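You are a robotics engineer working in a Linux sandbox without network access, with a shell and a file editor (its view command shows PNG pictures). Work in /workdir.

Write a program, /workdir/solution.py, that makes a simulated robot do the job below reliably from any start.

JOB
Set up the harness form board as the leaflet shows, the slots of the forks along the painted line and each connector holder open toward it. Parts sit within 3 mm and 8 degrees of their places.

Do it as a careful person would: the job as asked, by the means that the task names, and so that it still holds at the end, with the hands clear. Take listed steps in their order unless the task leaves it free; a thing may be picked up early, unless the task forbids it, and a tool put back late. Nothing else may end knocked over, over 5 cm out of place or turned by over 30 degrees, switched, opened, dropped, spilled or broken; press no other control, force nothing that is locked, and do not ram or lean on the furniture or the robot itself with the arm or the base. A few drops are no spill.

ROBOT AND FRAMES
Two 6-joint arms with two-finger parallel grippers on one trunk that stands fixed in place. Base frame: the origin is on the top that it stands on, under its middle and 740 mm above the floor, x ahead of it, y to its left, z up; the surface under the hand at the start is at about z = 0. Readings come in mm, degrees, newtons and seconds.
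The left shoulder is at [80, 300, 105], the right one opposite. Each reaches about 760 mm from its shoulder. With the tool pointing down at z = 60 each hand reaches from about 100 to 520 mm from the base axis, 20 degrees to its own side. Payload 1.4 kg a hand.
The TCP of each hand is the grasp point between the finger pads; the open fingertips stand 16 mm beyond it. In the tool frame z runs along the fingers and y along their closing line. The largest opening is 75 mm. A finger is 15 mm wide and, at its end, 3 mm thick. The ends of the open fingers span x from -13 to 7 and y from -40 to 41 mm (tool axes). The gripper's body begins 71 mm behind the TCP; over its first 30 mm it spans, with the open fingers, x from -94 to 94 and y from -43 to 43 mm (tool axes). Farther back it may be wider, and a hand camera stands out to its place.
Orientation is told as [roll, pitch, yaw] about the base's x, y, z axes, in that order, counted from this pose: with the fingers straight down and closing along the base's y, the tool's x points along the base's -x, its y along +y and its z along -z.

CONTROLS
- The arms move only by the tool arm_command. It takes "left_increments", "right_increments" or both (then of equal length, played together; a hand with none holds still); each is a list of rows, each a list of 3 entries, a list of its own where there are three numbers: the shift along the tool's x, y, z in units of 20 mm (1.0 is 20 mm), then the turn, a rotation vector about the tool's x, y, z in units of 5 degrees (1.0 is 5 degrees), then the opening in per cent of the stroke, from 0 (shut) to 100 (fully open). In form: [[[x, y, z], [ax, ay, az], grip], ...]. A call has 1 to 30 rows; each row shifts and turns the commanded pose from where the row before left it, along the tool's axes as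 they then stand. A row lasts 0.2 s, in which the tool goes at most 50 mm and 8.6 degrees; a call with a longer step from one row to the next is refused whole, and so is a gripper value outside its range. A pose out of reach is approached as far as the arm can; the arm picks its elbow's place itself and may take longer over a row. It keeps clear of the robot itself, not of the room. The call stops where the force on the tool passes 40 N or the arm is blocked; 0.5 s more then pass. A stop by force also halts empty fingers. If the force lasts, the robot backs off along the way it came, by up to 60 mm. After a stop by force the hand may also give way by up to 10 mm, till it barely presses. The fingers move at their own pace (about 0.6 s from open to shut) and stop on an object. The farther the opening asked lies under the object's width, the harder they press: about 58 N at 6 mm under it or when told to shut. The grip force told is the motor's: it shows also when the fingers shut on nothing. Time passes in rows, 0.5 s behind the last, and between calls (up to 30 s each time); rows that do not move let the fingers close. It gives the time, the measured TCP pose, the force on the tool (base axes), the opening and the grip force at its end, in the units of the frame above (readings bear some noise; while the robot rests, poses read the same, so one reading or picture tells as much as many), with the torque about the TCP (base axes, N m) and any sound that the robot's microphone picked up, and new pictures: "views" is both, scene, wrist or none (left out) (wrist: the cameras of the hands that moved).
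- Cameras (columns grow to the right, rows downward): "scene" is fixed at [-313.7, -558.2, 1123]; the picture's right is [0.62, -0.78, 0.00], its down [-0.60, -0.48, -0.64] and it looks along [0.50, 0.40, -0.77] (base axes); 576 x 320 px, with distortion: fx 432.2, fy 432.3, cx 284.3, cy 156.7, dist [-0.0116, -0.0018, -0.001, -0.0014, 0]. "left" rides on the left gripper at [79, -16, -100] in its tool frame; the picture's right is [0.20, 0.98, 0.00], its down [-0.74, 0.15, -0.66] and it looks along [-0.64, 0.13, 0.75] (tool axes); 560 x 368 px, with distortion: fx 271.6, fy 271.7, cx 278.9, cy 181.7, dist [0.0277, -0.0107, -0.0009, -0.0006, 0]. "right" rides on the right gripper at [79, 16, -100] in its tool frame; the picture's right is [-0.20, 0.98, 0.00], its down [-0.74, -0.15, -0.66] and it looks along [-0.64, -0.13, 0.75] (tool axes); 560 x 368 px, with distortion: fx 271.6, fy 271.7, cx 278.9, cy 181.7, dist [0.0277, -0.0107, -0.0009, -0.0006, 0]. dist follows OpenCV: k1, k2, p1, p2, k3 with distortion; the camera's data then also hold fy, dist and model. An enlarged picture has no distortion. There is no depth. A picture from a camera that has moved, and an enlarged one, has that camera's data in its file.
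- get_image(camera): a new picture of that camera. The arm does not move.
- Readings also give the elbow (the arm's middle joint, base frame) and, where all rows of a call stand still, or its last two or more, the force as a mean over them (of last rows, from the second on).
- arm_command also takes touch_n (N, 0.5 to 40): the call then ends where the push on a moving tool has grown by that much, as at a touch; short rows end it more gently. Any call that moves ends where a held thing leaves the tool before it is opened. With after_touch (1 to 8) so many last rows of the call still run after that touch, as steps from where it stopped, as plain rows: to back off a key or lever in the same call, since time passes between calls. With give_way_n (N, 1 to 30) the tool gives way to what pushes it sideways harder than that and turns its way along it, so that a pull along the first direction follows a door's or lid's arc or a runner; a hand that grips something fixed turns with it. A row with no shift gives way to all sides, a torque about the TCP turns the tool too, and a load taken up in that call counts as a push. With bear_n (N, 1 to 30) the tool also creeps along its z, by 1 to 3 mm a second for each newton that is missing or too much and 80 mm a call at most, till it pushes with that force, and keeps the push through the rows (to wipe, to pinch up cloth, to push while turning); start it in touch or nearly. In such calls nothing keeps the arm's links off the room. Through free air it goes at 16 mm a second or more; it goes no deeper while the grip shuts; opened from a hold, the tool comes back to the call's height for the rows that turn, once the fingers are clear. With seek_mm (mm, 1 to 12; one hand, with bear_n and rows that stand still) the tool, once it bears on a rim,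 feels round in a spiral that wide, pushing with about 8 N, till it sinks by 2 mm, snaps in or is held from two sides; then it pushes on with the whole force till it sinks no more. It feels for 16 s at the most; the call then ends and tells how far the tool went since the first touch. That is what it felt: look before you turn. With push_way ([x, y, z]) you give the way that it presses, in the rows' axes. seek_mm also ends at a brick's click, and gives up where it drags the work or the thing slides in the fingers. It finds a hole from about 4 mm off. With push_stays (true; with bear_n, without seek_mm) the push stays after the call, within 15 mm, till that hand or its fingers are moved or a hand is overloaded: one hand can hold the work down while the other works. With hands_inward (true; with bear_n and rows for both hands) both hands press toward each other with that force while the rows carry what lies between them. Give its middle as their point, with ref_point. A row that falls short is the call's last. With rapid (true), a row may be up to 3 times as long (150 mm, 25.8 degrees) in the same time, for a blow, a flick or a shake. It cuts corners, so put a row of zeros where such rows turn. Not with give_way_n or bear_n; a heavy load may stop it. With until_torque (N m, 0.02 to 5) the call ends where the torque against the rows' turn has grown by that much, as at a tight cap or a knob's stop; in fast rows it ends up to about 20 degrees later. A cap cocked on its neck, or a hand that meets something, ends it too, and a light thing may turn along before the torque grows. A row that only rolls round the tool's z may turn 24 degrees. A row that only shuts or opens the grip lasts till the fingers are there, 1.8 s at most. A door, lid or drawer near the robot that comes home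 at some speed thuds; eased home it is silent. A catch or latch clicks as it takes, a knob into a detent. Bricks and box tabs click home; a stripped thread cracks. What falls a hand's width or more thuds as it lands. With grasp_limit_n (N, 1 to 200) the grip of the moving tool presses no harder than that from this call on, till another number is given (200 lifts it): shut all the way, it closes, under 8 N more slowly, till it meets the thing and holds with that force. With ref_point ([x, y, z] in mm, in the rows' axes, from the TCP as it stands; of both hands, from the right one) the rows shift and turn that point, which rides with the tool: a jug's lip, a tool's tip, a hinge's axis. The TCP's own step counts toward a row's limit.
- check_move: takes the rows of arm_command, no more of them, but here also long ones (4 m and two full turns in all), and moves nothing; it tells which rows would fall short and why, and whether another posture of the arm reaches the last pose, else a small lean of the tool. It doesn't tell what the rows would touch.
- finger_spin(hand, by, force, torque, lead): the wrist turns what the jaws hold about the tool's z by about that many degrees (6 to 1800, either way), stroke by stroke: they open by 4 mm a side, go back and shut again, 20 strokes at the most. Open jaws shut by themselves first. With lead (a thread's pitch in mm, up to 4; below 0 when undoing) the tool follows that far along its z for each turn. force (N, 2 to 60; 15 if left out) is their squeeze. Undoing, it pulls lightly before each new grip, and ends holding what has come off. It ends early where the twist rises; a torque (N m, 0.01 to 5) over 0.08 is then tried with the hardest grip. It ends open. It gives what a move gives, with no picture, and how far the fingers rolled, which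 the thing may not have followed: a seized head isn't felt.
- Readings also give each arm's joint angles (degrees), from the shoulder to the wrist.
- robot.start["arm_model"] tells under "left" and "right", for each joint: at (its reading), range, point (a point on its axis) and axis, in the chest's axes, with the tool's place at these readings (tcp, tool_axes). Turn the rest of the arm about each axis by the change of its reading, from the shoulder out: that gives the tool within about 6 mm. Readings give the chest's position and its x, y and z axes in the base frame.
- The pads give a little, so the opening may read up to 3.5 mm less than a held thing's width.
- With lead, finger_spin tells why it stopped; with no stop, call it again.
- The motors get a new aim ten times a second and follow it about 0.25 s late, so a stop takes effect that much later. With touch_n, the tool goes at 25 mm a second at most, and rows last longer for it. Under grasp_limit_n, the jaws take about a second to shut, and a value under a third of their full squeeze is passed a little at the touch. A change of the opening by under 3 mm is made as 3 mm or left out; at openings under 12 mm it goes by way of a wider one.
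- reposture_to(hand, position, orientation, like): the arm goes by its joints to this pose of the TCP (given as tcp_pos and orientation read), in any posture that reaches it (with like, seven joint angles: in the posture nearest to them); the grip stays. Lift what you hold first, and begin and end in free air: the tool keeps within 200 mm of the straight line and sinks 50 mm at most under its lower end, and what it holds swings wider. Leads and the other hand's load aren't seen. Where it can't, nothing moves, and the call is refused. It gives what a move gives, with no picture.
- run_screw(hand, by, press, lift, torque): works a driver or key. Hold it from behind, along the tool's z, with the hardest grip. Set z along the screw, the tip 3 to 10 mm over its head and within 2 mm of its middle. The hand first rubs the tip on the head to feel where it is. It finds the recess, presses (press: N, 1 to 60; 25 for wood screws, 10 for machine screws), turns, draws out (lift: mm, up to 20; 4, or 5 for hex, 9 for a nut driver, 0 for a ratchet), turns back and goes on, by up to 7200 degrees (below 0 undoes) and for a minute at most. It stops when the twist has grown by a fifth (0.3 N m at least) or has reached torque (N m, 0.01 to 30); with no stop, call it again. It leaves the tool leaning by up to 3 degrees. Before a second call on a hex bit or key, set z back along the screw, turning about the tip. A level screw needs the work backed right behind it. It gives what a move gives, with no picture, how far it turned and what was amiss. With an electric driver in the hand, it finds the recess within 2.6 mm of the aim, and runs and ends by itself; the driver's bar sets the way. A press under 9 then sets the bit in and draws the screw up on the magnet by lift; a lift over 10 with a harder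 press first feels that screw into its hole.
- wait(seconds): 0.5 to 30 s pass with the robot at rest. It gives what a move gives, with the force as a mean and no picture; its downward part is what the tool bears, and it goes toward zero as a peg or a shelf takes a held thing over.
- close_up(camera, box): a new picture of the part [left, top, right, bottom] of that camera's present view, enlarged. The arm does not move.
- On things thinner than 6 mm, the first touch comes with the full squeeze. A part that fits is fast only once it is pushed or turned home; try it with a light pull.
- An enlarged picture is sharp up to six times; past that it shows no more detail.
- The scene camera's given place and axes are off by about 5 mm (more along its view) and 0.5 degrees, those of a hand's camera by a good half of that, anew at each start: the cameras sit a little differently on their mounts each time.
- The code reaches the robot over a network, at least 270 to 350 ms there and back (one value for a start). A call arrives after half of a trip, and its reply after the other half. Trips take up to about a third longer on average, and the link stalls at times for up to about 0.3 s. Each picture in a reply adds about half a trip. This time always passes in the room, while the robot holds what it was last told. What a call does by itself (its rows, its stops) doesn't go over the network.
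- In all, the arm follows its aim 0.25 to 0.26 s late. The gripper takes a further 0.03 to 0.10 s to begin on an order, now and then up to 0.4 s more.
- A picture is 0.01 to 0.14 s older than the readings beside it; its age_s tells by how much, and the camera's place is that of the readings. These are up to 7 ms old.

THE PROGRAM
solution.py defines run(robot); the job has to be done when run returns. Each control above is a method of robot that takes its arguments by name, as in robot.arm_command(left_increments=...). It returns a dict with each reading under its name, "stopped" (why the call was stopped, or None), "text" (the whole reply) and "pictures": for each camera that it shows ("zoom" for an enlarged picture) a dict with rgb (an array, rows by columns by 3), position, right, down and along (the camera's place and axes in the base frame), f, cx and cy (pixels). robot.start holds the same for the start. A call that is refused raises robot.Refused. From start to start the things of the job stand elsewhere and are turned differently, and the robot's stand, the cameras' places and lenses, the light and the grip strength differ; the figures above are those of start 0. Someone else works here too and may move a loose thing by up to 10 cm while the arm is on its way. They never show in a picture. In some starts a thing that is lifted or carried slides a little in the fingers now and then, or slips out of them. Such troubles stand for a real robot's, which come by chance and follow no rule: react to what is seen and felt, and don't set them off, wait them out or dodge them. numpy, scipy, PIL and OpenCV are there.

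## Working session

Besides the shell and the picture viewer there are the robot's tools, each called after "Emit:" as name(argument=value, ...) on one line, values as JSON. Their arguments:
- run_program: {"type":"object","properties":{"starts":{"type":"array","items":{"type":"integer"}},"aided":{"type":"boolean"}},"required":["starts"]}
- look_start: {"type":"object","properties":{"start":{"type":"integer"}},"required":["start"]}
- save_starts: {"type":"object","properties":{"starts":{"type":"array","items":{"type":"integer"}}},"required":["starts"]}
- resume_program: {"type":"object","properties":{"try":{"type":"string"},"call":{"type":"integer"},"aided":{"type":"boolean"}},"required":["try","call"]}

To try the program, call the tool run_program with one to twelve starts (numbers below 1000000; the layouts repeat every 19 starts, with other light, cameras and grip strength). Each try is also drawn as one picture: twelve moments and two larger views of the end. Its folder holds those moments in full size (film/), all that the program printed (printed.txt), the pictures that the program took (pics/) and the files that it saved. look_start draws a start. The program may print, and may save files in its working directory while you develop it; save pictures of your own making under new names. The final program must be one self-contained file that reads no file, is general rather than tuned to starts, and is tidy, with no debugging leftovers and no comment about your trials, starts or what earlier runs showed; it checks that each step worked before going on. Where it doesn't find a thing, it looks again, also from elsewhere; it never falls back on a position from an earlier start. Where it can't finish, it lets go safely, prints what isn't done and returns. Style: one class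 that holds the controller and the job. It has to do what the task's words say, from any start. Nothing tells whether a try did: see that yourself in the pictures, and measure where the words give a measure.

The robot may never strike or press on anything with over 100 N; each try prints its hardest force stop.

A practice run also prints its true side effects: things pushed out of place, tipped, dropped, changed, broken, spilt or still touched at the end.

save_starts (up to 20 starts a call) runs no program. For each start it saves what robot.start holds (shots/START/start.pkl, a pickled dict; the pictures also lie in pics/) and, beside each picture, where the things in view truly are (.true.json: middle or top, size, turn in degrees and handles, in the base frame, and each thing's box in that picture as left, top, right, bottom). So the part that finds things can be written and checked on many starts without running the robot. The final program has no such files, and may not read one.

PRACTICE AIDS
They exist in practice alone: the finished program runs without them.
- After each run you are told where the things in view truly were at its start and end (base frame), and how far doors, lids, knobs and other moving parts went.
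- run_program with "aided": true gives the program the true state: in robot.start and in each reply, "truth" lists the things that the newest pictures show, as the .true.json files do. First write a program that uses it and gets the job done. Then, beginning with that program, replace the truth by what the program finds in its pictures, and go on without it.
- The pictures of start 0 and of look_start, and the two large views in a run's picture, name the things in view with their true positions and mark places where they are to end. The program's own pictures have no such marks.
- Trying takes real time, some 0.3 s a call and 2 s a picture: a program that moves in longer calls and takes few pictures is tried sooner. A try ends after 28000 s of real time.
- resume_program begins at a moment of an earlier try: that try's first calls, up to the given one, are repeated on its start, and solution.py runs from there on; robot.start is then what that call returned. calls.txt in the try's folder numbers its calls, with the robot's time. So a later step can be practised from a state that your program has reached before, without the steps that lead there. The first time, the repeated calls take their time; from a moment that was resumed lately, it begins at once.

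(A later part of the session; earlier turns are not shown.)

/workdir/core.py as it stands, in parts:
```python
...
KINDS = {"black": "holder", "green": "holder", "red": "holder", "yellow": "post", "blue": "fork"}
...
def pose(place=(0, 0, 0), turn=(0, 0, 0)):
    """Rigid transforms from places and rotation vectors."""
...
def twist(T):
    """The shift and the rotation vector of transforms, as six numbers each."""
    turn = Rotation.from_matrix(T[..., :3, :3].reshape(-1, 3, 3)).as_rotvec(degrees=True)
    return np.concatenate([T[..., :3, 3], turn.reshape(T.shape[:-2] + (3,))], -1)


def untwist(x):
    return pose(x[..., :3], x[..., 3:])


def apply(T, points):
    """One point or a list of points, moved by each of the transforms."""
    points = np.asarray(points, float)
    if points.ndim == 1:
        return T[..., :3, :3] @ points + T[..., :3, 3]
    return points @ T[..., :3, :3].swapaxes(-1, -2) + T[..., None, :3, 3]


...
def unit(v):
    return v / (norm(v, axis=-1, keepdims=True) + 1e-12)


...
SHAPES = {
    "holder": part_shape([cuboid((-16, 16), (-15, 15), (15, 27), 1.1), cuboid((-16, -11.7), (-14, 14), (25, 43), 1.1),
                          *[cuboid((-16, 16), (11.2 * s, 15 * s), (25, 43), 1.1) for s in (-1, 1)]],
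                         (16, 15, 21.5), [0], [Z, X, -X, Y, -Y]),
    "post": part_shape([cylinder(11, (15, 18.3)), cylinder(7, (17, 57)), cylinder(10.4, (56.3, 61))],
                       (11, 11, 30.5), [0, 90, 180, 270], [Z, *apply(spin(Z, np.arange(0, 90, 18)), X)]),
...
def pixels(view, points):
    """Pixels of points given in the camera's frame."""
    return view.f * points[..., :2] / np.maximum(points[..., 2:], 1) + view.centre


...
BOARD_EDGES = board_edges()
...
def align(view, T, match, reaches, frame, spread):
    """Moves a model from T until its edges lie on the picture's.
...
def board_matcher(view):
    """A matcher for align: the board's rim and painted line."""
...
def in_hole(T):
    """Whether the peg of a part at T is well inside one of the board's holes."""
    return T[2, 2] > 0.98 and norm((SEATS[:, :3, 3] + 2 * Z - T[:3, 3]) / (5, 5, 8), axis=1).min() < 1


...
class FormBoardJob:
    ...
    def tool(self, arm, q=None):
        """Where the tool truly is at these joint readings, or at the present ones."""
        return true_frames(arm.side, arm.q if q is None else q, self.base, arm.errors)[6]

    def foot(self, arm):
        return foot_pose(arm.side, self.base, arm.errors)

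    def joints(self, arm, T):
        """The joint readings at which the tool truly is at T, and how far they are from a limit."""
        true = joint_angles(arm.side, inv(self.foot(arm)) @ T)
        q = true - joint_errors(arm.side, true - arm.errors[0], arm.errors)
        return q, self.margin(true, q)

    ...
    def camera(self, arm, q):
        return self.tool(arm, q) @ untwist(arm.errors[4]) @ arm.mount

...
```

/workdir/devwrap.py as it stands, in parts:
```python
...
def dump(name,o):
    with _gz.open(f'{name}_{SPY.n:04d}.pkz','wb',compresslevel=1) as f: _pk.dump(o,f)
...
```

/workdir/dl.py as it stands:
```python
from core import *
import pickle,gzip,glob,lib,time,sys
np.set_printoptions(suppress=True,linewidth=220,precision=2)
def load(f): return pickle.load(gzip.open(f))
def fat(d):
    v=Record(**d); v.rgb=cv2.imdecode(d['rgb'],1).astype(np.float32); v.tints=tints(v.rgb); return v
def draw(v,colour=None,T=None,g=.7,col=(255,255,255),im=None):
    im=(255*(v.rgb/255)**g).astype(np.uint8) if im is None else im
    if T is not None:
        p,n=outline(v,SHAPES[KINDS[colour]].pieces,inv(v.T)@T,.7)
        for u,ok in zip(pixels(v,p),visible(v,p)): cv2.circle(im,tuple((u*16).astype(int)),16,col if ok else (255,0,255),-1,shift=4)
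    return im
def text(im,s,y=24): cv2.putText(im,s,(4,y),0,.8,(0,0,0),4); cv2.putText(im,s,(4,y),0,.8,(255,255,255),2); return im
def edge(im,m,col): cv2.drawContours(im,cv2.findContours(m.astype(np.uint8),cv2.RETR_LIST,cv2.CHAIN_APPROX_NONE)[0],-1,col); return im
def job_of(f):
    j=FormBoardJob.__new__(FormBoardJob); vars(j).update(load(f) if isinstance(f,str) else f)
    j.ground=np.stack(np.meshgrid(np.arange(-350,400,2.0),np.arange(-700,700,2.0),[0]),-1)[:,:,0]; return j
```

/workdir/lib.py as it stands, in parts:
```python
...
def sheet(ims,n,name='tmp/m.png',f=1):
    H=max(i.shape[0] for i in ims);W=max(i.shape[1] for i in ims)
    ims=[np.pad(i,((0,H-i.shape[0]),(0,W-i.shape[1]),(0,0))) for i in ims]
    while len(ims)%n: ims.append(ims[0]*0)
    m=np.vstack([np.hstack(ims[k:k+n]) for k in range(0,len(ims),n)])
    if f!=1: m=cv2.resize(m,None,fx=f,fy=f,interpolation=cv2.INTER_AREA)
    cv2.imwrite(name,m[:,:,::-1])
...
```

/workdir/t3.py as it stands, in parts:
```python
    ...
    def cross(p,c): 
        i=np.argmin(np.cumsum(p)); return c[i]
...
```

```bash
cd /workdir && cat > an9.py <<'E'
from dl import *
from multiprocessing import Pool
def one(run):
    j=job_of(sorted(glob.glob(run+'/state*'))[-1]); R=[]; P=[];Q=[]
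    for f in sorted(glob.glob(run+'/id_*')+glob.glob(run+'/held_*'),key=lambda f:f[-8:]):
        d=load(f); v=d['view']; m=apply(d['T'],SHAPES[KINDS[d['colour']]].middle)
        if d['doubt']>.6 or d['truth'] is None or norm(m-v['T'][:3,3])>260: continue
        a=min(j.arms,key=lambda a:norm(j.camera(a,v['q'])[:3,3]-v['T'][:3,3]))
        R.append((int(f[-8:-4]),a,v['q'],m,apply(j.camera(a,v['q'])@inv(v['T']),m),np.array(d['truth']['centre'],float)))
        if in_hole(d['T']): P.append(m);Q.append(R[-1][-1])
    P,Q=np.array(P),np.array(Q)
    x=least_squares(lambda x:(apply(pose((*x[:2],0),x[2]*Z),Q)-P)[:,:2].ravel(),j.base,loss='soft_l1').x; B=pose((*x[:2],0),x[2]*Z); out=[]
    for n,a,q,m,mf,t in R:
        t=apply(B,t); r=(t-j.foot(a)[:3,3])*(1,1,0); tg=np.cross(Z,unit(r))
        out.append((n,a.side,*q,(m-t)@unit(r),(m-t)@tg,(m-t)[2],np.degrees((mf-t)@tg/norm(r))))
    return run,np.array(out)
if __name__=='__main__':
    R=Pool(2).map(one,sorted(glob.glob('runs/'+sys.argv[1]))); pickle.dump(R,open('tmp/an9.pkl','wb'))
    for run,o in R:
        for s in(1,-1):
            k=o[(o[:,1]==s)&(o[:,2]<22)&(abs(o[:,8:10]).max(1)<40)]; k=k[np.argsort(k[:,2])]
            print(run[9:],s,' '.join(f'{a:.0f}:{b:.1f}' for a,b in k[:,[2,11]])[:230])
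E
python an9.py '02[1]*'
```

```text
start117 1 -110:-0.2 -93:-0.1 -92:-0.1 -77:-0.4 -76:-0.1 -76:-0.2 -66:-0.0 -65:0.1 -54:-0.1 -52:0.1 -51:-0.2 -51:0.1 -51:-0.2 -51:-0.2 -50:-0.1 -50:-0.2 -49:-0.3 -48:0.1 -45:-0.1 -45:-0.0 -45:-0.1 -40:-0.1 -40:-0.1 -39:-0.1 -35:0.2 -31:-0.2 
start117 -1 
start122 1 -65:0.4 -65:0.3 -64:0.5 -62:0.3 -62:0.1 -17:0.2 -17:0.0 -5:0.2 -2:0.1 11:0.1 16:-0.0 17:-0.2 18:0.2 18:-0.1 20:0.3 20:0.4
start122 -1 1:-0.1 6:0.1 6:0.2 7:0.1 12:-0.1 17:0.3
start123 1 -52:0.7 -50:0.7 -10:2.2 -7:0.3 -7:1.6 -6:0.2 -5:1.7 -5:0.1 3:3.0 4:-0.0 4:-0.0 5:2.6 10:-0.1 11:0.5 16:-1.1 17:-2.2 18:0.2
start123 -1 -20:-0.3 -11:-0.4 -4:-0.3 -3:0.1 -2:-0.3 2:0.1 2:-0.1 5:0.1 6:0.1 12:-0.1 14:-0.5 17:-0.1 17:0.2 18:-0.0 19:-0.3
start124 1 -82:0.0 -76:0.2 -69:0.1 -68:0.1 -63:0.0 -60:0.1 -60:0.1 -60:-0.1 -59:-0.2 -50:0.1 -49:0.1 -49:-0.0 -49:-0.0 -35:0.3 -35:0.1 -32:-0.0 -26:0.0 -26:0.1 -23:0.2 -22:-0.1 -21:0.0 -21:0.0 -20:0.0 -19:0.1 -19:0.1 -17:0.7 -5:-0.1 -1:-0.1 
start124 -1 
start125 1 -96:-0.0 -78:0.0 -77:0.0 -49:-0.0 -46:0.1 -46:-0.2 -19:0.1 -16:0.1 -16:0.2 -15:0.1 -13:-0.1 -11:-0.1 -10:0.0 -9:-0.2 -8:-0.1 -7:0.0 -7:0.0 -2:0.0 -0:0.1 0:0.2 0:-0.1 8:0.1 19:0.1 19:0.3 19:-0.1 20:-0.0 20:-0.1 20:-0.3 21:-0.1
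start125 -1 
start126 1 3:0.0 12:0.3 15:-0.0 15:-0.1
start126 -1 -66:0.2 -48:0.2 -32:0.2 -31:0.1 -31:0.3 -29:-0.1 -4:-0.1 -0:0.0 1:-0.2 2:-0.1 2:0.0 2:0.1 3:0.2 4:0.1 8:-0.4 10:-0.1 13:-0.4 21:-0.2 21:0.0 22:0.1
start127 1 -42:-0.3 -34:-0.5 -16:-0.2 -11:-0.4 -8:-0.1 7:-0.0 18:-0.1 18:-0.1 19:-0.3 22:-0.1
start127 -1 -26:-0.1 -13:0.1 -4:-0.0 1:-0.1 13:-0.2 13:0.2 18:0.2
start129 1 -68:-0.2 -57:-0.0 -56:0.0 -51:-0.2 -50:0.0 -40:-0.2 -40:-0.0 -38:-0.1 -34:0.1 -33:-0.0 -32:0.0 -32:-0.1 -32:-0.2 -32:-0.0 -32:-0.2 -28:0.1 -28:-0.2 -16:-0.1 -16:0.2 -15:0.1 -12:0.1 -12:-0.1 -11:-0.2 0:-0.2 5:0.2 8:0.1 10:-0.2 10:-
start129 -1 
start130 1 -52:0.2 -24:0.1 -21:0.4 -16:-0.0 -3:0.1 2:-0.0 9:0.2 12:-0.0 13:-0.2 14:-0.2 17:0.2 17:-0.1 17:-0.1
start130 -1 -16:0.3 -10:-0.1 3:0.1
start132 1 -28:-0.4 -21:-0.2 -14:-0.2 -14:-0.1 2:-0.4 21:-0.1 22:0.1
start132 -1 3:0.3 9:-0.3 17:0.0 21:-0.2
```

```bash
cd /workdir && ls runs/021_start123/film runs/021_start123/pics | head -30; python - <<'E'
import pickle,numpy as np
np.set_printoptions(suppress=True,linewidth=200,precision=1)
R=pickle.load(open('tmp/an9.pkl','rb'))
for run,o in R:
    k=o[(np.linalg.norm(o[:,8:11],axis=1)>5)|(o[:,3]>48)&(o[:,1]==1)&('123' in run)]
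    if len(k): print(run); print(k)
E
```

```text
runs/021_start123/film:
00_0s.png
01_34s.png
02_91s.png
03_134s.png
04_187s.png
05_263s.png
06_414s.png
07_576s.png
08_708s.png
09_830s.png
10_1025s.png
11_1184s.png

runs/021_start123/pics:
000_left.json
000_left.png
000_right.json
000_right.png
000_scene.json
000_scene.png
005_left.json
005_left.png
008_left.json
008_left.png
012_right.json
012_right.png
014_right.json
014_right.png
019_left.json
runs/021_start123
[[ 59.    1.    4.4  11.2  99.7  31.5 106.6  21.4   3.2  -2.6   4.   -0. ]
 [ 60.    1.    4.4  11.2  99.7  31.5 106.6  21.4   3.1  -1.4   6.2  -0. ]
 [591.    1.    4.6  53.1  30.6  80.9  93.2  29.2  14.2  21.7   4.1   2.6]
 [595.    1.    2.7  54.3  28.6  80.9  94.8  28.7  16.   24.9   3.    3. ]
 [619.    1.   17.4  26.1  73.5  51.3 109.1 -20.3  18.1 -17.4 -19.2  -2.2]
 [623.    1.   -6.8  49.2  53.   72.1  65.4  92.3   6.4  14.2   0.9   1.6]
 [629.    1.   -5.3  54.9  38.1  80.5  50.2 -87.3  16.4  15.1  -1.3   1.7]
 [634.    1.   -9.9  54.5  45.2  75.2  60.3  90.5   9.2  18.9   0.3   2.2]
 [686.    1.   15.8 -16.1 116.5  79.2  53.4 -95.6   3.5  -4.9  -3.6  -1.1]]
runs/021_start124
[[129.    1.   17.6   7.2 107.8  56.2  74.1 -65.    1.5  -5.2  -3.2  -0.8]
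 [155.    1.   17.7   7.2 107.7  56.3  74.  -65.4   2.1  -5.5  -2.6  -0.9]
 [184.    1.   17.6   6.4 108.8  55.2  73.8 -65.7   2.1  -5.5  -2.4  -0.9]
 [204.    1.   23.8   8.2  99.   71.6  93.4 -59.5  13.2 -30.3  -7.2  -6.1]]
runs/021_start126
[[108.   -1.    7.8   9.7 112.6  22.2  74.9 -21.9 -12.7  -2.9   7.8  -0.4]
 [112.   -1.   12.6  43.1  51.7  84.3  88.6 -21.6 -12.7  -2.9   7.1  -0.4]
 [123.   -1.   41.9  17.1 101.4  26.4  78.6 -18.3 -15.   -4.8  -1.4  -0.6]
 [131.   -1.   40.5  12.  105.3  25.7  77.4 -18.5 -15.2  -5.   -0.9  -0.6]]
runs/021_start127
[[ 73.    1.  -11.4   6.1 103.2  49.4  95.9  22.9  -3.3  -4.7  -3.   -0.4]]
runs/021_start130
[[ 81.   -1.   23.6  36.   63.6  76.   70.2 -78.8  23.    0.6  -7.    0.3]]
```

```bash
cd /workdir && cat > t15.py <<'E'
from dl import *
j=job_of(sorted(glob.glob('runs/021_start123/state*'))[-1]); a=j.arms[0]; R=np.random.default_rng(0); ims=[]
for n in (622,628,633,615,619):
    v=fat(load(f'runs/021_start123/raw_{n:04d}.pkz')); match=board_matcher(v); frame=j.tool(a,v.q); best=None
    for k in range(40):
        jolt=frame@untwist(R.normal(size=6)*(14,14,8,2,2,2))@inv(frame)
        fit=align(v,jolt,match,(30,20,12,8,5,3,3),frame,[20,20,20,5,5,5])
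        if best is None or fit.hits*fit.share>best.hits*best.share: best=fit
    true=inv(best.T)@frame
    print(n,best.hits,best.share,'shift',true[:3,3]-frame[:3,3],'turn',twist(inv(best.T))[3:],'dq',j.joints(a,true)[0]-v.q)
    im=draw(v); p=apply(inv(v.T)@best.T,BOARD_EDGES[0])
    for u in pixels(v,p[p[:,2]>20]): cv2.circle(im,tuple(u.clip(-999,999).astype(int)),1,(255,0,0),-1)
    ims.append(text(im,str(n)))
ims.append(cv2.resize(cv2.imread('runs/021_start123/film/10_1025s.png')[...,::-1],(560,368)))
lib.sheet(ims,3,f=.9)
E
python t15.py
```

```text
622 22 1.0 shift [  5.83 -12.23   5.63] turn [ 1.34  3.12 -2.21] dq [  2.11   7.73 -16.34  11.46   1.92  -0.05]
628 144 0.5217391304347826 shift [-11.27 -19.24  -2.84] turn [ 0.05  0.72 -2.03] dq [ 2.06 -4.23  8.43 -3.5   0.14  0.05]
633 21 1.0 shift [ 2.92 -3.5  19.13] turn [-0.98 -0.75 -0.84] dq [ 0.22  2.13 -7.82  5.61 -1.16 -0.72]
615 0 0.0 shift [ 6.   -0.18  6.28] turn [ 1.8  -1.55 -0.89] dq [ 0.71 -0.11 -0.76 -0.89  1.75 -0.76]
619 0 0.0 shift [-30.4   20.13  -0.83] turn [0.31 2.73 1.65] dq [-1.98 -5.06  6.82  0.98 -0.29 -0.27]
```

View /workdir/tmp/m.png

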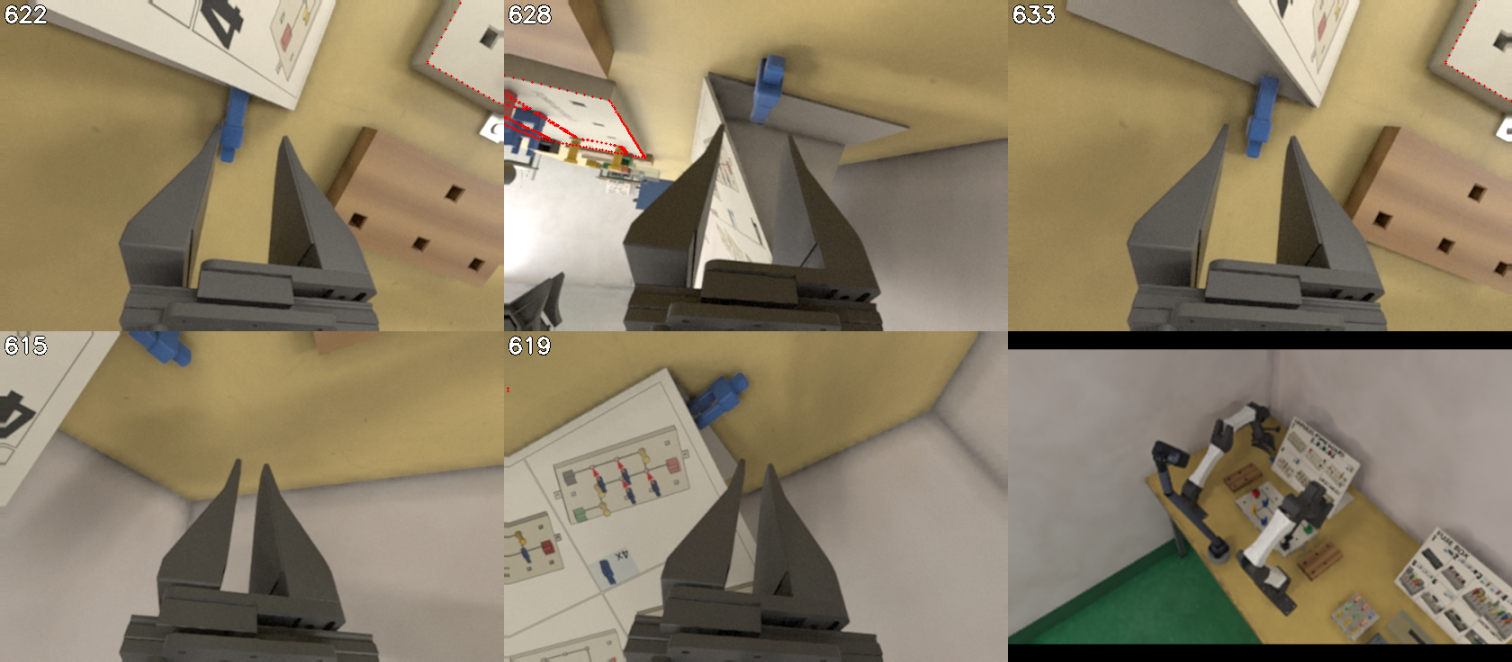

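```bash
cd /workdir && wc -l src/*.py && cat src/10_head.py src/20_geom.py
```

```text
   42 src/10_head.py
  223 src/20_geom.py
  274 src/30_vision.py
  188 src/40_parts.py
   49 src/45_grips.py
  619 src/50_job.py
  467 src/60_work.py
    2 src/80_run.py
 1864 total
"""Sets up the harness form board: three connector holders, three corner posts, four routing forks.

Lengths are in mm and angles in degrees. The world frame is the board's: its origin lies on the table under the
board's middle, x points away from the robot, y to the left and z up. A part's frame has its origin at the foot of
the peg and z along the peg; a fork's slot runs along x and a holder is open toward +x.
"""
import heapq
from contextlib import contextmanager
from itertools import product
from types import SimpleNamespace as Record

import cv2
import numpy as np
from numpy.linalg import inv, norm
from scipy.ndimage import gaussian_filter
from scipy.optimize import least_squares, linear_sum_assignment
from scipy.spatial import ConvexHull
from scipy.spatial.transform import Rotation

# The leaflet's steps in their order: the parts' colour, their turn on the board, and their holes as (row, column).
STEPS = {"black": (90, [(2, 4)]), "green": (90, [(0, 4)]), "red": (-90, [(1, 0)]),
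         "yellow": (0, [(0, 3), (1, 3), (2, 1)]),
         "blue": (90, [(1, 1), (1, 2), (2, 2), (2, 3)])}
HOLES = list(product(range(3), range(5)))
PAINTED_LINE = [((1, 0), (1, 1)), ((1, 1), (1, 2)), ((1, 2), (1, 3)), ((1, 3), (0, 3)), ((0, 3), (0, 4)),
                ((1, 1), (2, 1)), ((2, 1), (2, 2)), ((2, 2), (2, 3)), ((2, 3), (2, 4))]
KINDS = {"black": "holder", "green": "holder", "red": "holder", "yellow": "post", "blue": "fork"}

BOARD_HALF = (105, 190, 10)
BLOCK_HALF = (95, 48, 11)
BOARD_TOP = 20
TABLE_COLOUR = (1, 0.835, 0.475)
PEG_LENGTH = 15
FINGERTIP = 16
STROKE, NARROW = 75, 13
GAPS = (20, 14, 9)
LIFT, STAND_OFF = 20, 30
LEG_COST = 25
CLEAR_FIT, FAIR_FIT, CLEAR_LEAD = 0.45, 0.8, 0.25
JOINT_RANGE = np.array([[-148, 173], [-88, 118], [2, 175], [-88, 88], [2, 178], [-118, 118]])
PARKED = np.array([0, -30, 85, 80, 90, 0.0])
X, Y, Z = np.eye(3)
# ---------------------------------------------------------------------------------------------------- geometry

def pose(place=(0, 0, 0), turn=(0, 0, 0)):
    """Rigid transforms from places and rotation vectors."""
    place, turn = np.broadcast_arrays(np.asarray(place, float), np.asarray(turn, float))
    T = np.zeros(place.shape[:-1] + (4, 4))
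    T[..., :3, :3] = Rotation.from_rotvec(np.radians(turn).reshape(-1, 3)).as_matrix().reshape(place.shape + (3,))
    T[..., :3, 3] = place
    T[..., 3, 3] = 1
    return T


def spin(axis, angle):
    return pose(turn=np.multiply.outer(angle, axis))


def twist(T):
    """The shift and the rotation vector of transforms, as six numbers each."""
    turn = Rotation.from_matrix(T[..., :3, :3].reshape(-1, 3, 3)).as_rotvec(degrees=True)
    return np.concatenate([T[..., :3, 3], turn.reshape(T.shape[:-2] + (3,))], -1)


def untwist(x):
    return pose(x[..., :3], x[..., 3:])


def apply(T, points):
    """One point or a list of points, moved by each of the transforms."""
    points = np.asarray(points, float)
    if points.ndim == 1:
        return T[..., :3, :3] @ points + T[..., :3, 3]
    return points @ T[..., :3, :3].swapaxes(-1, -2) + T[..., None, :3, 3]


def turned_about(point, turn):
    return pose(point, turn) @ pose(-np.asarray(point))


def unit(v):
    return v / (norm(v, axis=-1, keepdims=True) + 1e-12)


def angle_between(a, b):
    return np.degrees(np.arccos(np.clip((a * b).sum(-1), -1, 1)))


def box(T, half):
    return Record(T=T, inverse=inv(T), half=np.array(half, float))


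def box_distance(points, b):
    """Signed distance of points from a box."""
    beyond = np.abs(apply(b.inverse, points)) - b.half
    return norm(np.maximum(beyond, 0), axis=-1) + np.minimum(beyond.max(-1), 0)


def ray_range(origin, rays, boxes, margin=0):
    """The multiple of each ray at which it enters the first of the boxes."""
    nearest = np.full(rays.shape[:-1], np.inf)
    for b in boxes:
        along = rays @ b.T[:3, :3] + 1e-9
        middle, width = -apply(b.inverse, origin) / along, (b.half + margin) / np.abs(along)
        enter, leave = (middle - width).max(-1), (middle + width).min(-1)
        nearest = np.where((enter < leave) & (leave > 0), np.minimum(nearest, enter), nearest)
    return nearest


def hole_place(hole):
    return np.array([70.0 * (1 - hole[0]), 78.0 * (2 - hole[1]), BOARD_TOP])


def seat(hole, turn):
    """The pose of a part that is home in a hole."""
    return pose(hole_place(hole) - PEG_LENGTH * Z, turn * Z)


SEATS = np.array([seat(hole, turn) for hole in HOLES for turn in (0, 90, 180, 270)])
SPARE_SEATS = np.array([seat(hole, 0) for hole in HOLES if not any(hole in holes for _, holes in STEPS.values())])
GOALS = {colour: [seat(hole, turn) for hole in holes] for colour, (turn, holes) in STEPS.items()}


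# ------------------------------------------------------------------------------------------------------ shapes

def piece(corners, rounding=0.0):
    """A convex solid: the hull of the corners, grown by the rounding."""
    corners = np.array(corners, float)
    planes = np.unique(ConvexHull(corners).equations.round(4), axis=0) - [0, 0, 0, rounding]
    return Record(corners=corners, rounding=rounding, planes=planes)


def cuboid(xs, ys, zs, rounding):
    return piece(list(product(*[(min(s) + rounding, max(s) - rounding) for s in (xs, ys, zs)])), rounding)


def cylinder(radius, zs):
    return piece(np.vstack([apply(spin(Z, np.arange(0, 360, 15)), (radius, 0, z)) for z in zs]))


def part_shape(pieces, half, turns, ups):
    """A part on its peg; turns map it onto itself, ups are the directions that point up when it is at rest."""
    pieces = [piece([*product((-3.5, 3.5), (-3.5, 3.5), [0]), *product((-5, 5), (-5, 5), (2.5, 16))])] + pieces
    pieces = [piece((p.corners - half[2] * Z) * 0.989 + half[2] * Z, p.rounding) for p in pieces]
    return Record(pieces=pieces, half=half, middle=half[2] * Z, turns=spin(Z, np.array(turns)), ups=np.array(ups),
                  corners=np.vstack([p.corners for p in pieces]),
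                  roundings=np.concatenate([[p.rounding] * len(p.corners) for p in pieces]))


SHAPES = {
    "holder": part_shape([cuboid((-16, 16), (-15, 15), (15, 27), 1.1), cuboid((-16, -11.7), (-14, 14), (25, 43), 1.1),
                          *[cuboid((-16, 16), (11.2 * s, 15 * s), (25, 43), 1.1) for s in (-1, 1)]],
                         (16, 15, 21.5), [0], [Z, X, -X, Y, -Y]),
    "post": part_shape([cylinder(11, (15, 18.3)), cylinder(7, (17, 57)), cylinder(10.4, (56.3, 61))],
                       (11, 11, 30.5), [0, 90, 180, 270], [Z, *apply(spin(Z, np.arange(0, 90, 18)), X)]),
    "fork": part_shape([cuboid((-8, 8), (-13, 13), (15, 31), 2),
                        *[cuboid((-6, 6), (7 * s, 13 * s), (27, 61), 1.8) for s in (-1, 1)]],
                       (8, 13, 30.5), [0, 180], [Z, X, Y]),
}

# Sections of a finger in the tool frame: z, its span in x, and its span in y counted from the pad.
FINGER = np.array([(15.7, -6.9, 5.8, 0, 3), (-11.7, -30.1, 5.8, 0.8, 7.7), (-30.8, -48.2, 5.9, 2.3, 15.5),
                   (-47, -94, 7, 1, 25), (-71, -94, 7, 0, 28)])


def gripper_pieces(opening, sections=len(FINGER)):
    """The fingers in the tool frame, from their tips back over so many sections."""
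    pieces = []
    for side in (-1, 1):
        rings = [list(product((x0 + 0.5, x1 - 0.5), side * (opening / 2 + np.array([y0 + 0.5, y1 - 0.5])), [z]))
                 for z, x0, x1, y0, y1 in FINGER[:sections]]
        pieces += [piece(a + b, 0.5) for a, b in zip(rings, rings[1:])]
    return pieces


def gripper_balls(camera):
    """Balls that fill the shut gripper: x, y, z, radius, and the way along y in which each moves as it opens."""
    balls = []
    for side, z in product((-1, 1), (14.5, 8, 1, -7, -16, -27, -40, -57)):
        x0, x1, y0, y1 = [np.interp(-z, -FINGER[:, 0], column) for column in FINGER.T[1:]]
        radius = (y1 - y0) / 2
        balls += [(x, side * (y0 + radius), z, radius, side) for x in np.linspace(x0 + radius, x1 - radius, 3)]
    balls += [(x, y, -80, 12, 0) for x, y in product((-4, -44, -83), (-32, 32))]
    balls += [(-44, 0, z, 34, 0) for z in (-110, -150, -185)]
    balls += [(*camera + (8, 0, -9), 12, 0), (*camera + (0, 0, -18), 18, 0), (50, camera[1], -120, 18, 0), (15, 0, -115, 20, 0)]
    return np.array([(x, y, z, radius + np.clip(-z / 20 - 1, 0, 4), way) for x, y, z, radius, way in balls])


# -------------------------------------------------------------------------------------------------- kinematics

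UPPER_ARM, FOREARM, WRIST, ELBOW_BEND = 264.05, 252.24, 74, 13.76
SHOULDER = np.array([20, 0, 105])
TOOL = np.array([44, 0, 166.3])
# Balls that fill the links: number of the link, centre in its frame, radius.
LINK_BALLS = [(1, (0, 0, 200), 42), (2, (0, 0, 0), 60), (2, (-55, 0, 10), 60), (2, (-42, 0, 75), 50),
              (2, (-28, 0, 135), 48), (2, (-13, 0, 195), 45), (3, (0, 0, 0), 42), (3, (-55, 0, 25), 38),
              (3, (-78, 0, 74), 40)]
# Boxes around the mast and the feet of the arms: middle in the robot's base frame, half size.
TRUNK = [((0, 0, 42), (46, 46, 42)), ((-50, 0, 350), (80, 32, 270)), ((60, 300, 10), (38, 101, 10)),
         ((60, -300, 10), (38, 101, 10)), ((64, 300, 72), (50, 48, 72)), ((64, -300, 72), (50, 48, 72))]


def link_frames(side, q):
    """The frames of the six links and of the tool, seen from the foot of the arm."""
    q = np.moveaxis(np.asarray(q, float), -1, 0)
    frames = [spin(Z, -side * q[0])]
    for place, axis, angle in ((SHOULDER, Y, q[1]), (UPPER_ARM * Z, Y, q[2] - ELBOW_BEND),
                               (FOREARM * Z, Y, q[3] + ELBOW_BEND), (WRIST * Z, X, side * (90 - q[4])),
                               (0 * Z, Z, -side * q[5])):
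        frames.append(frames[-1] @ pose(place, np.multiply.outer(angle, axis)))
    return frames + [frames[-1] @ pose(TOOL)]


def joint_angles(side, T):
    """Joint angles for tool poses seen from the foot of the arm; out of reach the elbow comes out straight."""
    wrist = apply(T, -TOOL)
    heading = np.degrees(np.arctan2(wrist[..., 1], wrist[..., 0]))
    R = spin(Z, -heading) @ T
    pitch = (np.arctan2(R[..., 0, 2], R[..., 2, 2]) + np.pi / 4) % (2 * np.pi) - np.pi / 4
    lean = np.arcsin(np.clip(R[..., 1, 2], -1, 1))
    x, y = [R[..., 0, i] * np.cos(pitch) - R[..., 2, i] * np.sin(pitch) for i in (0, 1)]
    out = norm(wrist[..., :2], axis=-1) - SHOULDER[0] - WRIST * np.sin(pitch)
    up = wrist[..., 2] - SHOULDER[2] - WRIST * np.cos(pitch)
    bend = np.arccos(np.clip((out ** 2 + up ** 2 - UPPER_ARM ** 2 - FOREARM ** 2) / (2 * UPPER_ARM * FOREARM), -1, 1))
    shoulder = np.degrees(np.arctan2(out, up) - np.arctan2(FOREARM * np.sin(bend), UPPER_ARM + FOREARM * np.cos(bend)))
    elbow = np.degrees(bend) + ELBOW_BEND
    return np.stack([-side * heading, shoulder, elbow, np.degrees(pitch) - shoulder - elbow,
                     90 + side * np.degrees(lean), side * np.degrees(np.arctan2(y, x))], -1)


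def joint_margin(q):
    return np.minimum(q - JOINT_RANGE[:, 0], JOINT_RANGE[:, 1] - q).min(-1)


def joint_errors(side, q, errors):
    """How far the joints truly are from their readings: an offset, a change with the angle, and sag."""
    frames = link_frames(side, q)
    weight = apply(frames[6], (-40, 0, -130))
    load = np.zeros(np.shape(q))
    for joint, axis, lever in ((1, 1, 300), (2, 1, 300), (3, 1, 100), (4, 0, 100)):
        moment = np.cross(weight - frames[joint][..., :3, 3], -Z)
        load[..., joint] = (moment * frames[joint][..., :3, axis]).sum(-1) / lever
    return errors[0] + errors[1] * np.sin(np.radians(q - np.array([0, 10, 90, 70, 90, 0]))) + errors[2] * load


# What to expect of an arm's errors, by rows: joint offsets, their change, sag, the foot's pose, the camera's pose.
ERROR_SPREAD = np.array([[3, 3, 3, 4, 3, 3], [0.4] * 6, [0.01, 1, 1, 1, 1, 0.01], [1.5, 1.5, 5, 1, 1.5, 0.01],
                         [0.3, 0.3, 0.3, 0.3, 0.3, 0.3]])


def foot_pose(side, base, errors):
    """The world pose of an arm's foot; base is the robot's x, y and heading."""
    return pose((*base[:2], 0), base[2] * Z) @ pose((60, 300 * side, 0)) @ untwist(errors[3])


def true_frames(side, q, base, errors):
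    """World frames of the links and the tool for joint readings q."""
    foot = foot_pose(side, base, errors)
    return [foot @ frame for frame in link_frames(side, q + joint_errors(side, q, errors))]


def read_tool(reply, hand):
    """The tool's pose in the robot's base frame, as the motors read it."""
    turn = Rotation.from_euler("xyz", reply[hand + "_orientation"], degrees=True).as_rotvec(degrees=True)
    return pose(reply[hand + "_tcp_pos"], turn) @ spin(Y, 180)
```

```bash
cd /workdir && cat src/30_vision.py
```

```text
# ------------------------------------------------------------------------------------------------------ vision

def make_view(picture, T):
    """A picture freed of distortion, with its camera's pose."""
    rgb, f = picture["rgb"], picture["f"]
    size = np.array(rgb.shape[1::-1])
    centre = np.array([picture["cx"], picture["cy"]]) - 0.5
    if "dist" in picture:
        K = np.array([[f, 0, centre[0]], [0, f, centre[1]], [0, 0, 1]])
        maps = cv2.initUndistortRectifyMap(K, np.array(picture["dist"], float), None, K, size, cv2.CV_32FC1)
        rgb = cv2.remap(rgb, *maps, cv2.INTER_CUBIC, borderMode=cv2.BORDER_REPLICATE)
    return Record(rgb=rgb.astype(np.float32), T=T, f=f, centre=centre, size=size)


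def pixels(view, points):
    """Pixels of points given in the camera's frame."""
    return view.f * points[..., :2] / np.maximum(points[..., 2:], 1) + view.centre


def rays(view, uv):
    """World directions through pixels, scaled to a depth of one."""
    return np.concatenate([(uv - view.centre) / view.f, np.ones_like(uv[..., :1])], -1) @ view.T[:3, :3].T


def coarse_grid(view):
    return np.stack(np.meshgrid(*[np.arange(1.5, n, 4) for n in view.size]), -1)


def full_size(view, coarse):
    return cv2.resize(coarse.astype(np.float32), view.size, interpolation=cv2.INTER_NEAREST)


def in_picture(view, uv, border=3):
    return ((uv > border) & (uv < view.size - 1 - border)).all(-1)


def sample(image, uv, mode=cv2.INTER_LINEAR):
    if not uv.size:
        return np.zeros(uv.shape[:-1] + image.shape[2:])
    grid = uv.astype(np.float32).reshape(-1, uv.shape[-2], 2)
    return cv2.remap(image, grid, None, mode, borderMode=cv2.BORDER_REPLICATE).reshape(uv.shape[:-1] + image.shape[2:])


def log_channels(rgb):
    return np.moveaxis(np.log(cv2.GaussianBlur(rgb, (0, 0), 0.7) + 8), -1, 0)


def tints(rgb):
    """For each colour of interest, how surely each pixel has it, from -1 to 1."""
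    r, g, b = log_channels(rgb)
    hue = abs(r - b - 0.15) + 2 * np.maximum(g - r, 0)
    scores = {"blue": np.minimum(b - r - 0.3, 2 * (b - g)) / 0.3,
              "red": (r - g - 0.68) / 0.25,
              "green": np.minimum(g - r - 0.22, g - b) / 0.22,
              "yellow": np.minimum((g - b - 0.84) / 0.2, (0.7 - r + g) / 0.15),
              "black": np.minimum((4.2 - r) / 0.3, (0.35 + 0.6 * np.clip(4 - r, 0, 0.5) - hue) / 0.15),
              "white": np.minimum((b - 4.4) / 0.2, (0.3 - abs(r - b)) / 0.1),
              "wood": np.minimum.reduce([r - g - 0.52 * (g - b) - 0.03, r - g - 0.2, 0.62 - r + g]) / 0.05,
              "table": np.minimum.reduce([0.52 * (g - b) + 0.03 - r + g, g - b - 0.3, 0.85 - g + b, r - g]) / 0.05}
    return {name: np.clip(score, -1, 1).astype(np.float32) for name, score in scores.items()}


def silhouette(view, pieces, C, margin=0.0):
    """The pixels that pieces cover when they stand at C in the camera's frame."""
    mask = np.zeros(view.size[::-1], np.uint8)
    for p in pieces:
        points = apply(C, p.corners)
        hull = cv2.convexHull((16 * pixels(view, points)).astype(np.int32))
        cv2.fillConvexPoly(mask, hull, 1, shift=4)
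        width = int(2 * (p.rounding + margin) * view.f / max(points[:, 2].mean(), 20))
        if width > 1:
            cv2.polylines(mask, [hull], True, 1, width, shift=4)
    return mask


def with_faded_shades(view, colour, T, dark=False):
    """The view, with those shades counted to a colour that show inside a part at T but not around it.

    Glare and shadow take the colour out of a face. With dark, all that is dark close to the part counts as well.
    """
    shape, C = SHAPES[KINDS[colour]], inv(view.T) @ T
    inside, near, around = [silhouette(view, shape.pieces, C, margin) > 0 for margin in (0, 3, 10)]
    r, g, b = log_channels(view.rgb)
    shades = np.ravel_multi_index(np.int32([(g - 2) / 0.15, (r - g + 1) / 0.07, (g - b + 1) / 0.09]), (32,) * 3, "clip")
    own, other = [gaussian_filter(np.bincount(shades[mask], minlength=32 ** 3).reshape((32,) * 3) / (mask.sum() + 1), 0.6)
                  for mask in (inside & (view.depth > apply(C, shape.middle)[2]), around & ~near)]
    faded = np.clip(np.log((own + 1e-9) / (other + 1e-4)) - 1, -1, 1).astype(np.float32).ravel()[shades]
    if dark and (around > view.gripper).any():
        darkness = np.clip((np.percentile(g[around > view.gripper], 70) - g - 0.4) / 0.1, -1, 1).astype(np.float32)
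        faded = np.where(view.gripper, faded, np.maximum(faded, darkness))
    return Record(**{**vars(view), "tints": {colour: np.maximum(view.tints[colour], np.where(near, faded, -1))}})


def outline(view, pieces, C, step=1.5):
    """Points along the outline of pieces that stand at C in the camera's frame, and the outward picture normals."""
    points, normals, owners, hulls = [], [], [], []
    for number, p in enumerate(pieces):
        corners = apply(C, p.corners)
        corners = corners[cv2.convexHull(pixels(view, corners).astype(np.float32), returnPoints=False)[:, 0]]
        corners = np.vstack([corners, corners[:1]])
        uv, scale = pixels(view, corners), view.f / max(corners[:, 2].mean(), 20)
        sides = np.diff(uv, axis=0)
        lengths, outward = norm(sides, axis=1) + 1e-9, unit(sides[:, ::-1] * (1, -1))
        hulls.append((outward, (outward * uv[:-1]).sum(1) + p.rounding * scale))
        ends = np.cumsum(lengths)
        along = np.arange(step * scale / 2, ends[-1], step * scale)[:400]
        i = np.searchsorted(ends, along)
        found = corners[i + 1] + (corners[i] - corners[i + 1]) * ((ends[i] - along) / lengths[i])[:, None]
        points.append(found + p.rounding * unit(edge_planes(found, outward[i])))
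        normals.append(outward[i])
        owners.append(np.full(len(i), number))
    points, normals, owners = np.vstack(points), np.vstack(normals), np.concatenate(owners)
    uv = pixels(view, points)
    outer = np.ones(len(uv), bool)
    for number, (outward, offsets) in enumerate(hulls):
        outer &= (owners == number) | ((uv @ outward.T - offsets).max(1) > -0.3)
    return points[outer], normals[outer]


def edge_planes(points, normals):
    """Normals of the planes that pass through the camera and through edges in its picture."""
    return np.c_[normals, -(normals * points[:, :2]).sum(1) / np.maximum(points[:, 2], 1)]


def board_edges():
    """Points on the board's rim and on the painted line, each with the direction from dark to light."""
    rectangles = [(BOARD_TOP * Z, BOARD_HALF, -1)]
    for a, b in PAINTED_LINE:
        a, b = hole_place(a), hole_place(b)
        rectangles.append(((a + b) / 2, np.maximum(abs(a - b) / 2 - 8.2, 2), 1))
    points, ways = [], []
    for (middle, half, sense), axis, side in product(rectangles, (0, 1), (-1, 1)):
        across, along = side * np.eye(3)[axis], np.eye(3)[1 - axis]
        span = half[1 - axis] - 1
        for t in np.linspace(-span, span, max(2, int(span / 3))):
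            points.append(middle + half[axis] * across + t * along)
            ways.append(sense * across)
    return np.array(points), np.array(ways)


BOARD_EDGES = board_edges()


def find_edges(image, uv, normals, reach):
    """The shift along each normal to the clearest rise of a grey image or change of a colour one, and its size."""
    shifts = np.arange(-reach - 2.0, reach + 3)
    line = uv[:, None] + shifts[:, None] * normals[:, None]
    profile = sum(sample(image, line + s * normals[:, None, ::-1] * (1, -1)) for s in (-1, 0, 1)) / 3
    rise = profile[:, 2:] - profile[:, :-2]
    if rise.ndim == 3:
        rise = norm(rise, axis=2)
    before, at, after = rise[:, :-2], rise[:, 1:-1], rise[:, 2:]
    best = np.argmax(at * (at >= before) * (at >= after) * np.exp(-0.5 * (shifts[2:-2] / reach) ** 2), 1)
    before, at, after = [a[np.arange(len(uv)), best] for a in (before, at, after)]
    return shifts[2:-2][best] + np.clip((after - before) / np.maximum(4 * at - 2 * (before + after), 1e-6), -1, 1), at


def align(view, T, match, reaches, frame, spread):
    """Moves a model from T until its edges lie on the picture's.

    match(C, reach) gives edge points in the camera's frame, their picture normals, the shift to the edge found and
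    whether one was found. The move is held back by spread, its expected size along and about the axes of frame.
    """
    F = inv(view.T) @ frame
    in_frame = inv(frame) @ T
    prior = np.diag(1 / np.square(spread, dtype=float))
    move = np.eye(4)
    for reach in reaches:
        points, normals, shifts, found = match(F @ move @ in_frame, reach)
        goals = (pixels(view, points) * normals).sum(1) + shifts
        model = apply(inv(F @ move), points)
        for scale in np.maximum(reach * np.array([0.5, 0.3, 0.2, 0.15]), 0.6):
            moved = apply(move, model)
            points = apply(F, moved)
            misses = goals - (pixels(view, points) * normals).sum(1)
            pull = edge_planes(points, normals) * view.f / np.maximum(points[:, 2:], 1) @ F[:3, :3]
            J = np.c_[pull, np.radians(np.cross(moved, pull))]
            weights = found / (1 + (misses / scale) ** 2) ** 2 / (2 * scale) ** 2
            information = J.T @ (J * weights[:, None])
            move = untwist(np.linalg.solve(information + prior, J.T @ (weights * misses) - prior @ twist(move))) @ move
    hits = found & (abs(misses) < 0.3 * reaches[-1])
    return Record(T=frame @ move @ in_frame, hits=hits.sum(), share=hits.sum() / max(len(hits), 1),
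                  information=information)


def outline_matcher(view, pieces, colour):
    """A matcher for align: the outline of pieces against the border of a colour."""
    paling = -view.tints[colour]

    def match(C, reach):
        points, normals = outline(view, pieces, C)
        shown = visible(view, points)
        if colour == "black":
            shown &= sample(view.gripper, pixels(view, points)) == 0
        points, normals = points[shown], normals[shown]
        uv = pixels(view, points)
        shifts, rise = find_edges(paling, uv, normals, reach)
        if reach <= 5:
            shifts += find_edges(view.rgb, uv + shifts[:, None] * normals, normals, 3)[0]
        return points, normals, shifts, rise > 0.25
    return match


def board_matcher(view):
    """A matcher for align: the board's rim and painted line."""
    blue = np.ascontiguousarray(view.rgb[..., 2])

    def match(C, reach):
        points, ways = apply(C, BOARD_EDGES[0]), BOARD_EDGES[1] @ C[:3, :3].T
        uv = pixels(view, points)
        shown = (points[:, 2] > 20) & in_picture(view, uv) & (sample(view.gripper, uv) == 0)
        points, ways, uv = points[shown], ways[shown], uv[shown]
        planes = np.cross(points, np.cross(C[:3, 2], ways))
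        normals = unit(planes[:, :2]) * np.sign((planes * ways).sum(1))[:, None]
        shifts, rise = find_edges(blue, uv, normals, reach)
        return points, normals, shifts, rise > 10
    return match


def visible(view, points):
    """Whether points in the camera's frame are in the picture and in front of everything known."""
    uv = pixels(view, points)
    return (points[..., 2] > 20) & in_picture(view, uv) & (sample(view.depth, uv, cv2.INTER_NEAREST) > points[..., 2] - 4)


def faces_hit(pieces, origin, directions):
    """For rays in the pieces' frame, a number for the face that each one hits (0 for none), and its range."""
    nearest, faces = np.full(len(directions), np.inf), np.zeros(len(directions), int)
    for p in pieces:
        facing = directions @ p.planes[:, :3].T + 1e-12
        reach = -(p.planes[:, :3] @ origin + p.planes[:, 3]) / facing
        entries = np.where(facing < 0, reach, -np.inf)
        enter = entries.max(1)
        hit = (enter < np.where(facing > 0, reach, np.inf).min(1)) & (enter < nearest)
        nearest[hit] = enter[hit]
        names = (np.round(p.planes * (2, 2, 2, 0.5)) @ (1, 5, 25, 125)).astype(int)
        faces[hit] = names[entries[hit].argmax(1)]
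    return faces, nearest


def gripper_depth(view, mount, opening):
    """The pixels that the gripper covers in a view of its camera, and its depth there."""
    pieces = gripper_pieces(opening) + [cuboid((-94, 7), (-43, 43), (-88, -65), 0)]
    ways = rays(view, coarse_grid(view)) @ (view.T @ inv(mount))[:3, :3]
    depth = faces_hit(pieces, mount[:3, 3], ways.reshape(-1, 3))[1].reshape(ways.shape[:2])
    return silhouette(view, pieces, inv(mount), 1), full_size(view, np.minimum(depth, 2000))


def misfit(view, colour, T):
    """How badly a part at T explains the picture: by the area of its colour, and by the shading of its faces."""
    shape = SHAPES[KINDS[colour]]
    corners = apply(inv(view.T) @ T, shape.corners)
    scale = view.f / max(corners[:, 2].min(), 20)
    low, high = pixels(view, corners).min(0) - 8 * scale, pixels(view, corners).max(0) + 8 * scale
    uv = np.stack(np.meshgrid(*np.linspace(low, high, 64).T), -1).reshape(-1, 2)
    faces, depth = faces_hit(shape.pieces, apply(inv(T), view.T[:3, 3]), rays(view, uv) @ T[:3, :3])
    depth = np.where(faces != 0, depth, corners[:, 2].mean())
    tint = sample(view.tints[colour], uv) * in_picture(view, uv)
    shown = in_picture(view, uv) & (sample(view.depth, uv, cv2.INTER_NEAREST) > depth)
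    cover = cv2.blur((faces != 0).reshape(64, 64).astype(float), (3, 3)).ravel()
    inside, outside = (cover > 0.99) & shown, (cover < 0.01) & (sample(view.clutter, uv) == 0)
    lit = inside & (tint > 0.3)
    if lit.sum() < max(0.15 * (cover > 0.99).sum(), 20):
        return 1.0, 1.0
    wrong = np.maximum(-tint, 0)[inside].sum() + np.maximum(tint, 0)[outside].sum()
    shade = np.log(sample(view.rgb, uv[lit]).max(1) + 8)
    return min(wrong / inside.sum(), 1.0), unevenness(faces[lit], shade)


def unevenness(faces, shade):
    """The share of the pixels' differences in shade that is left within the faces."""
    face = np.unique(faces, return_inverse=True)[1]
    even = (np.bincount(face, shade) / np.bincount(face))[face]
    return (np.mean((shade - even) ** 2) + 1e-3) / (shade.var() + 1e-3)
```

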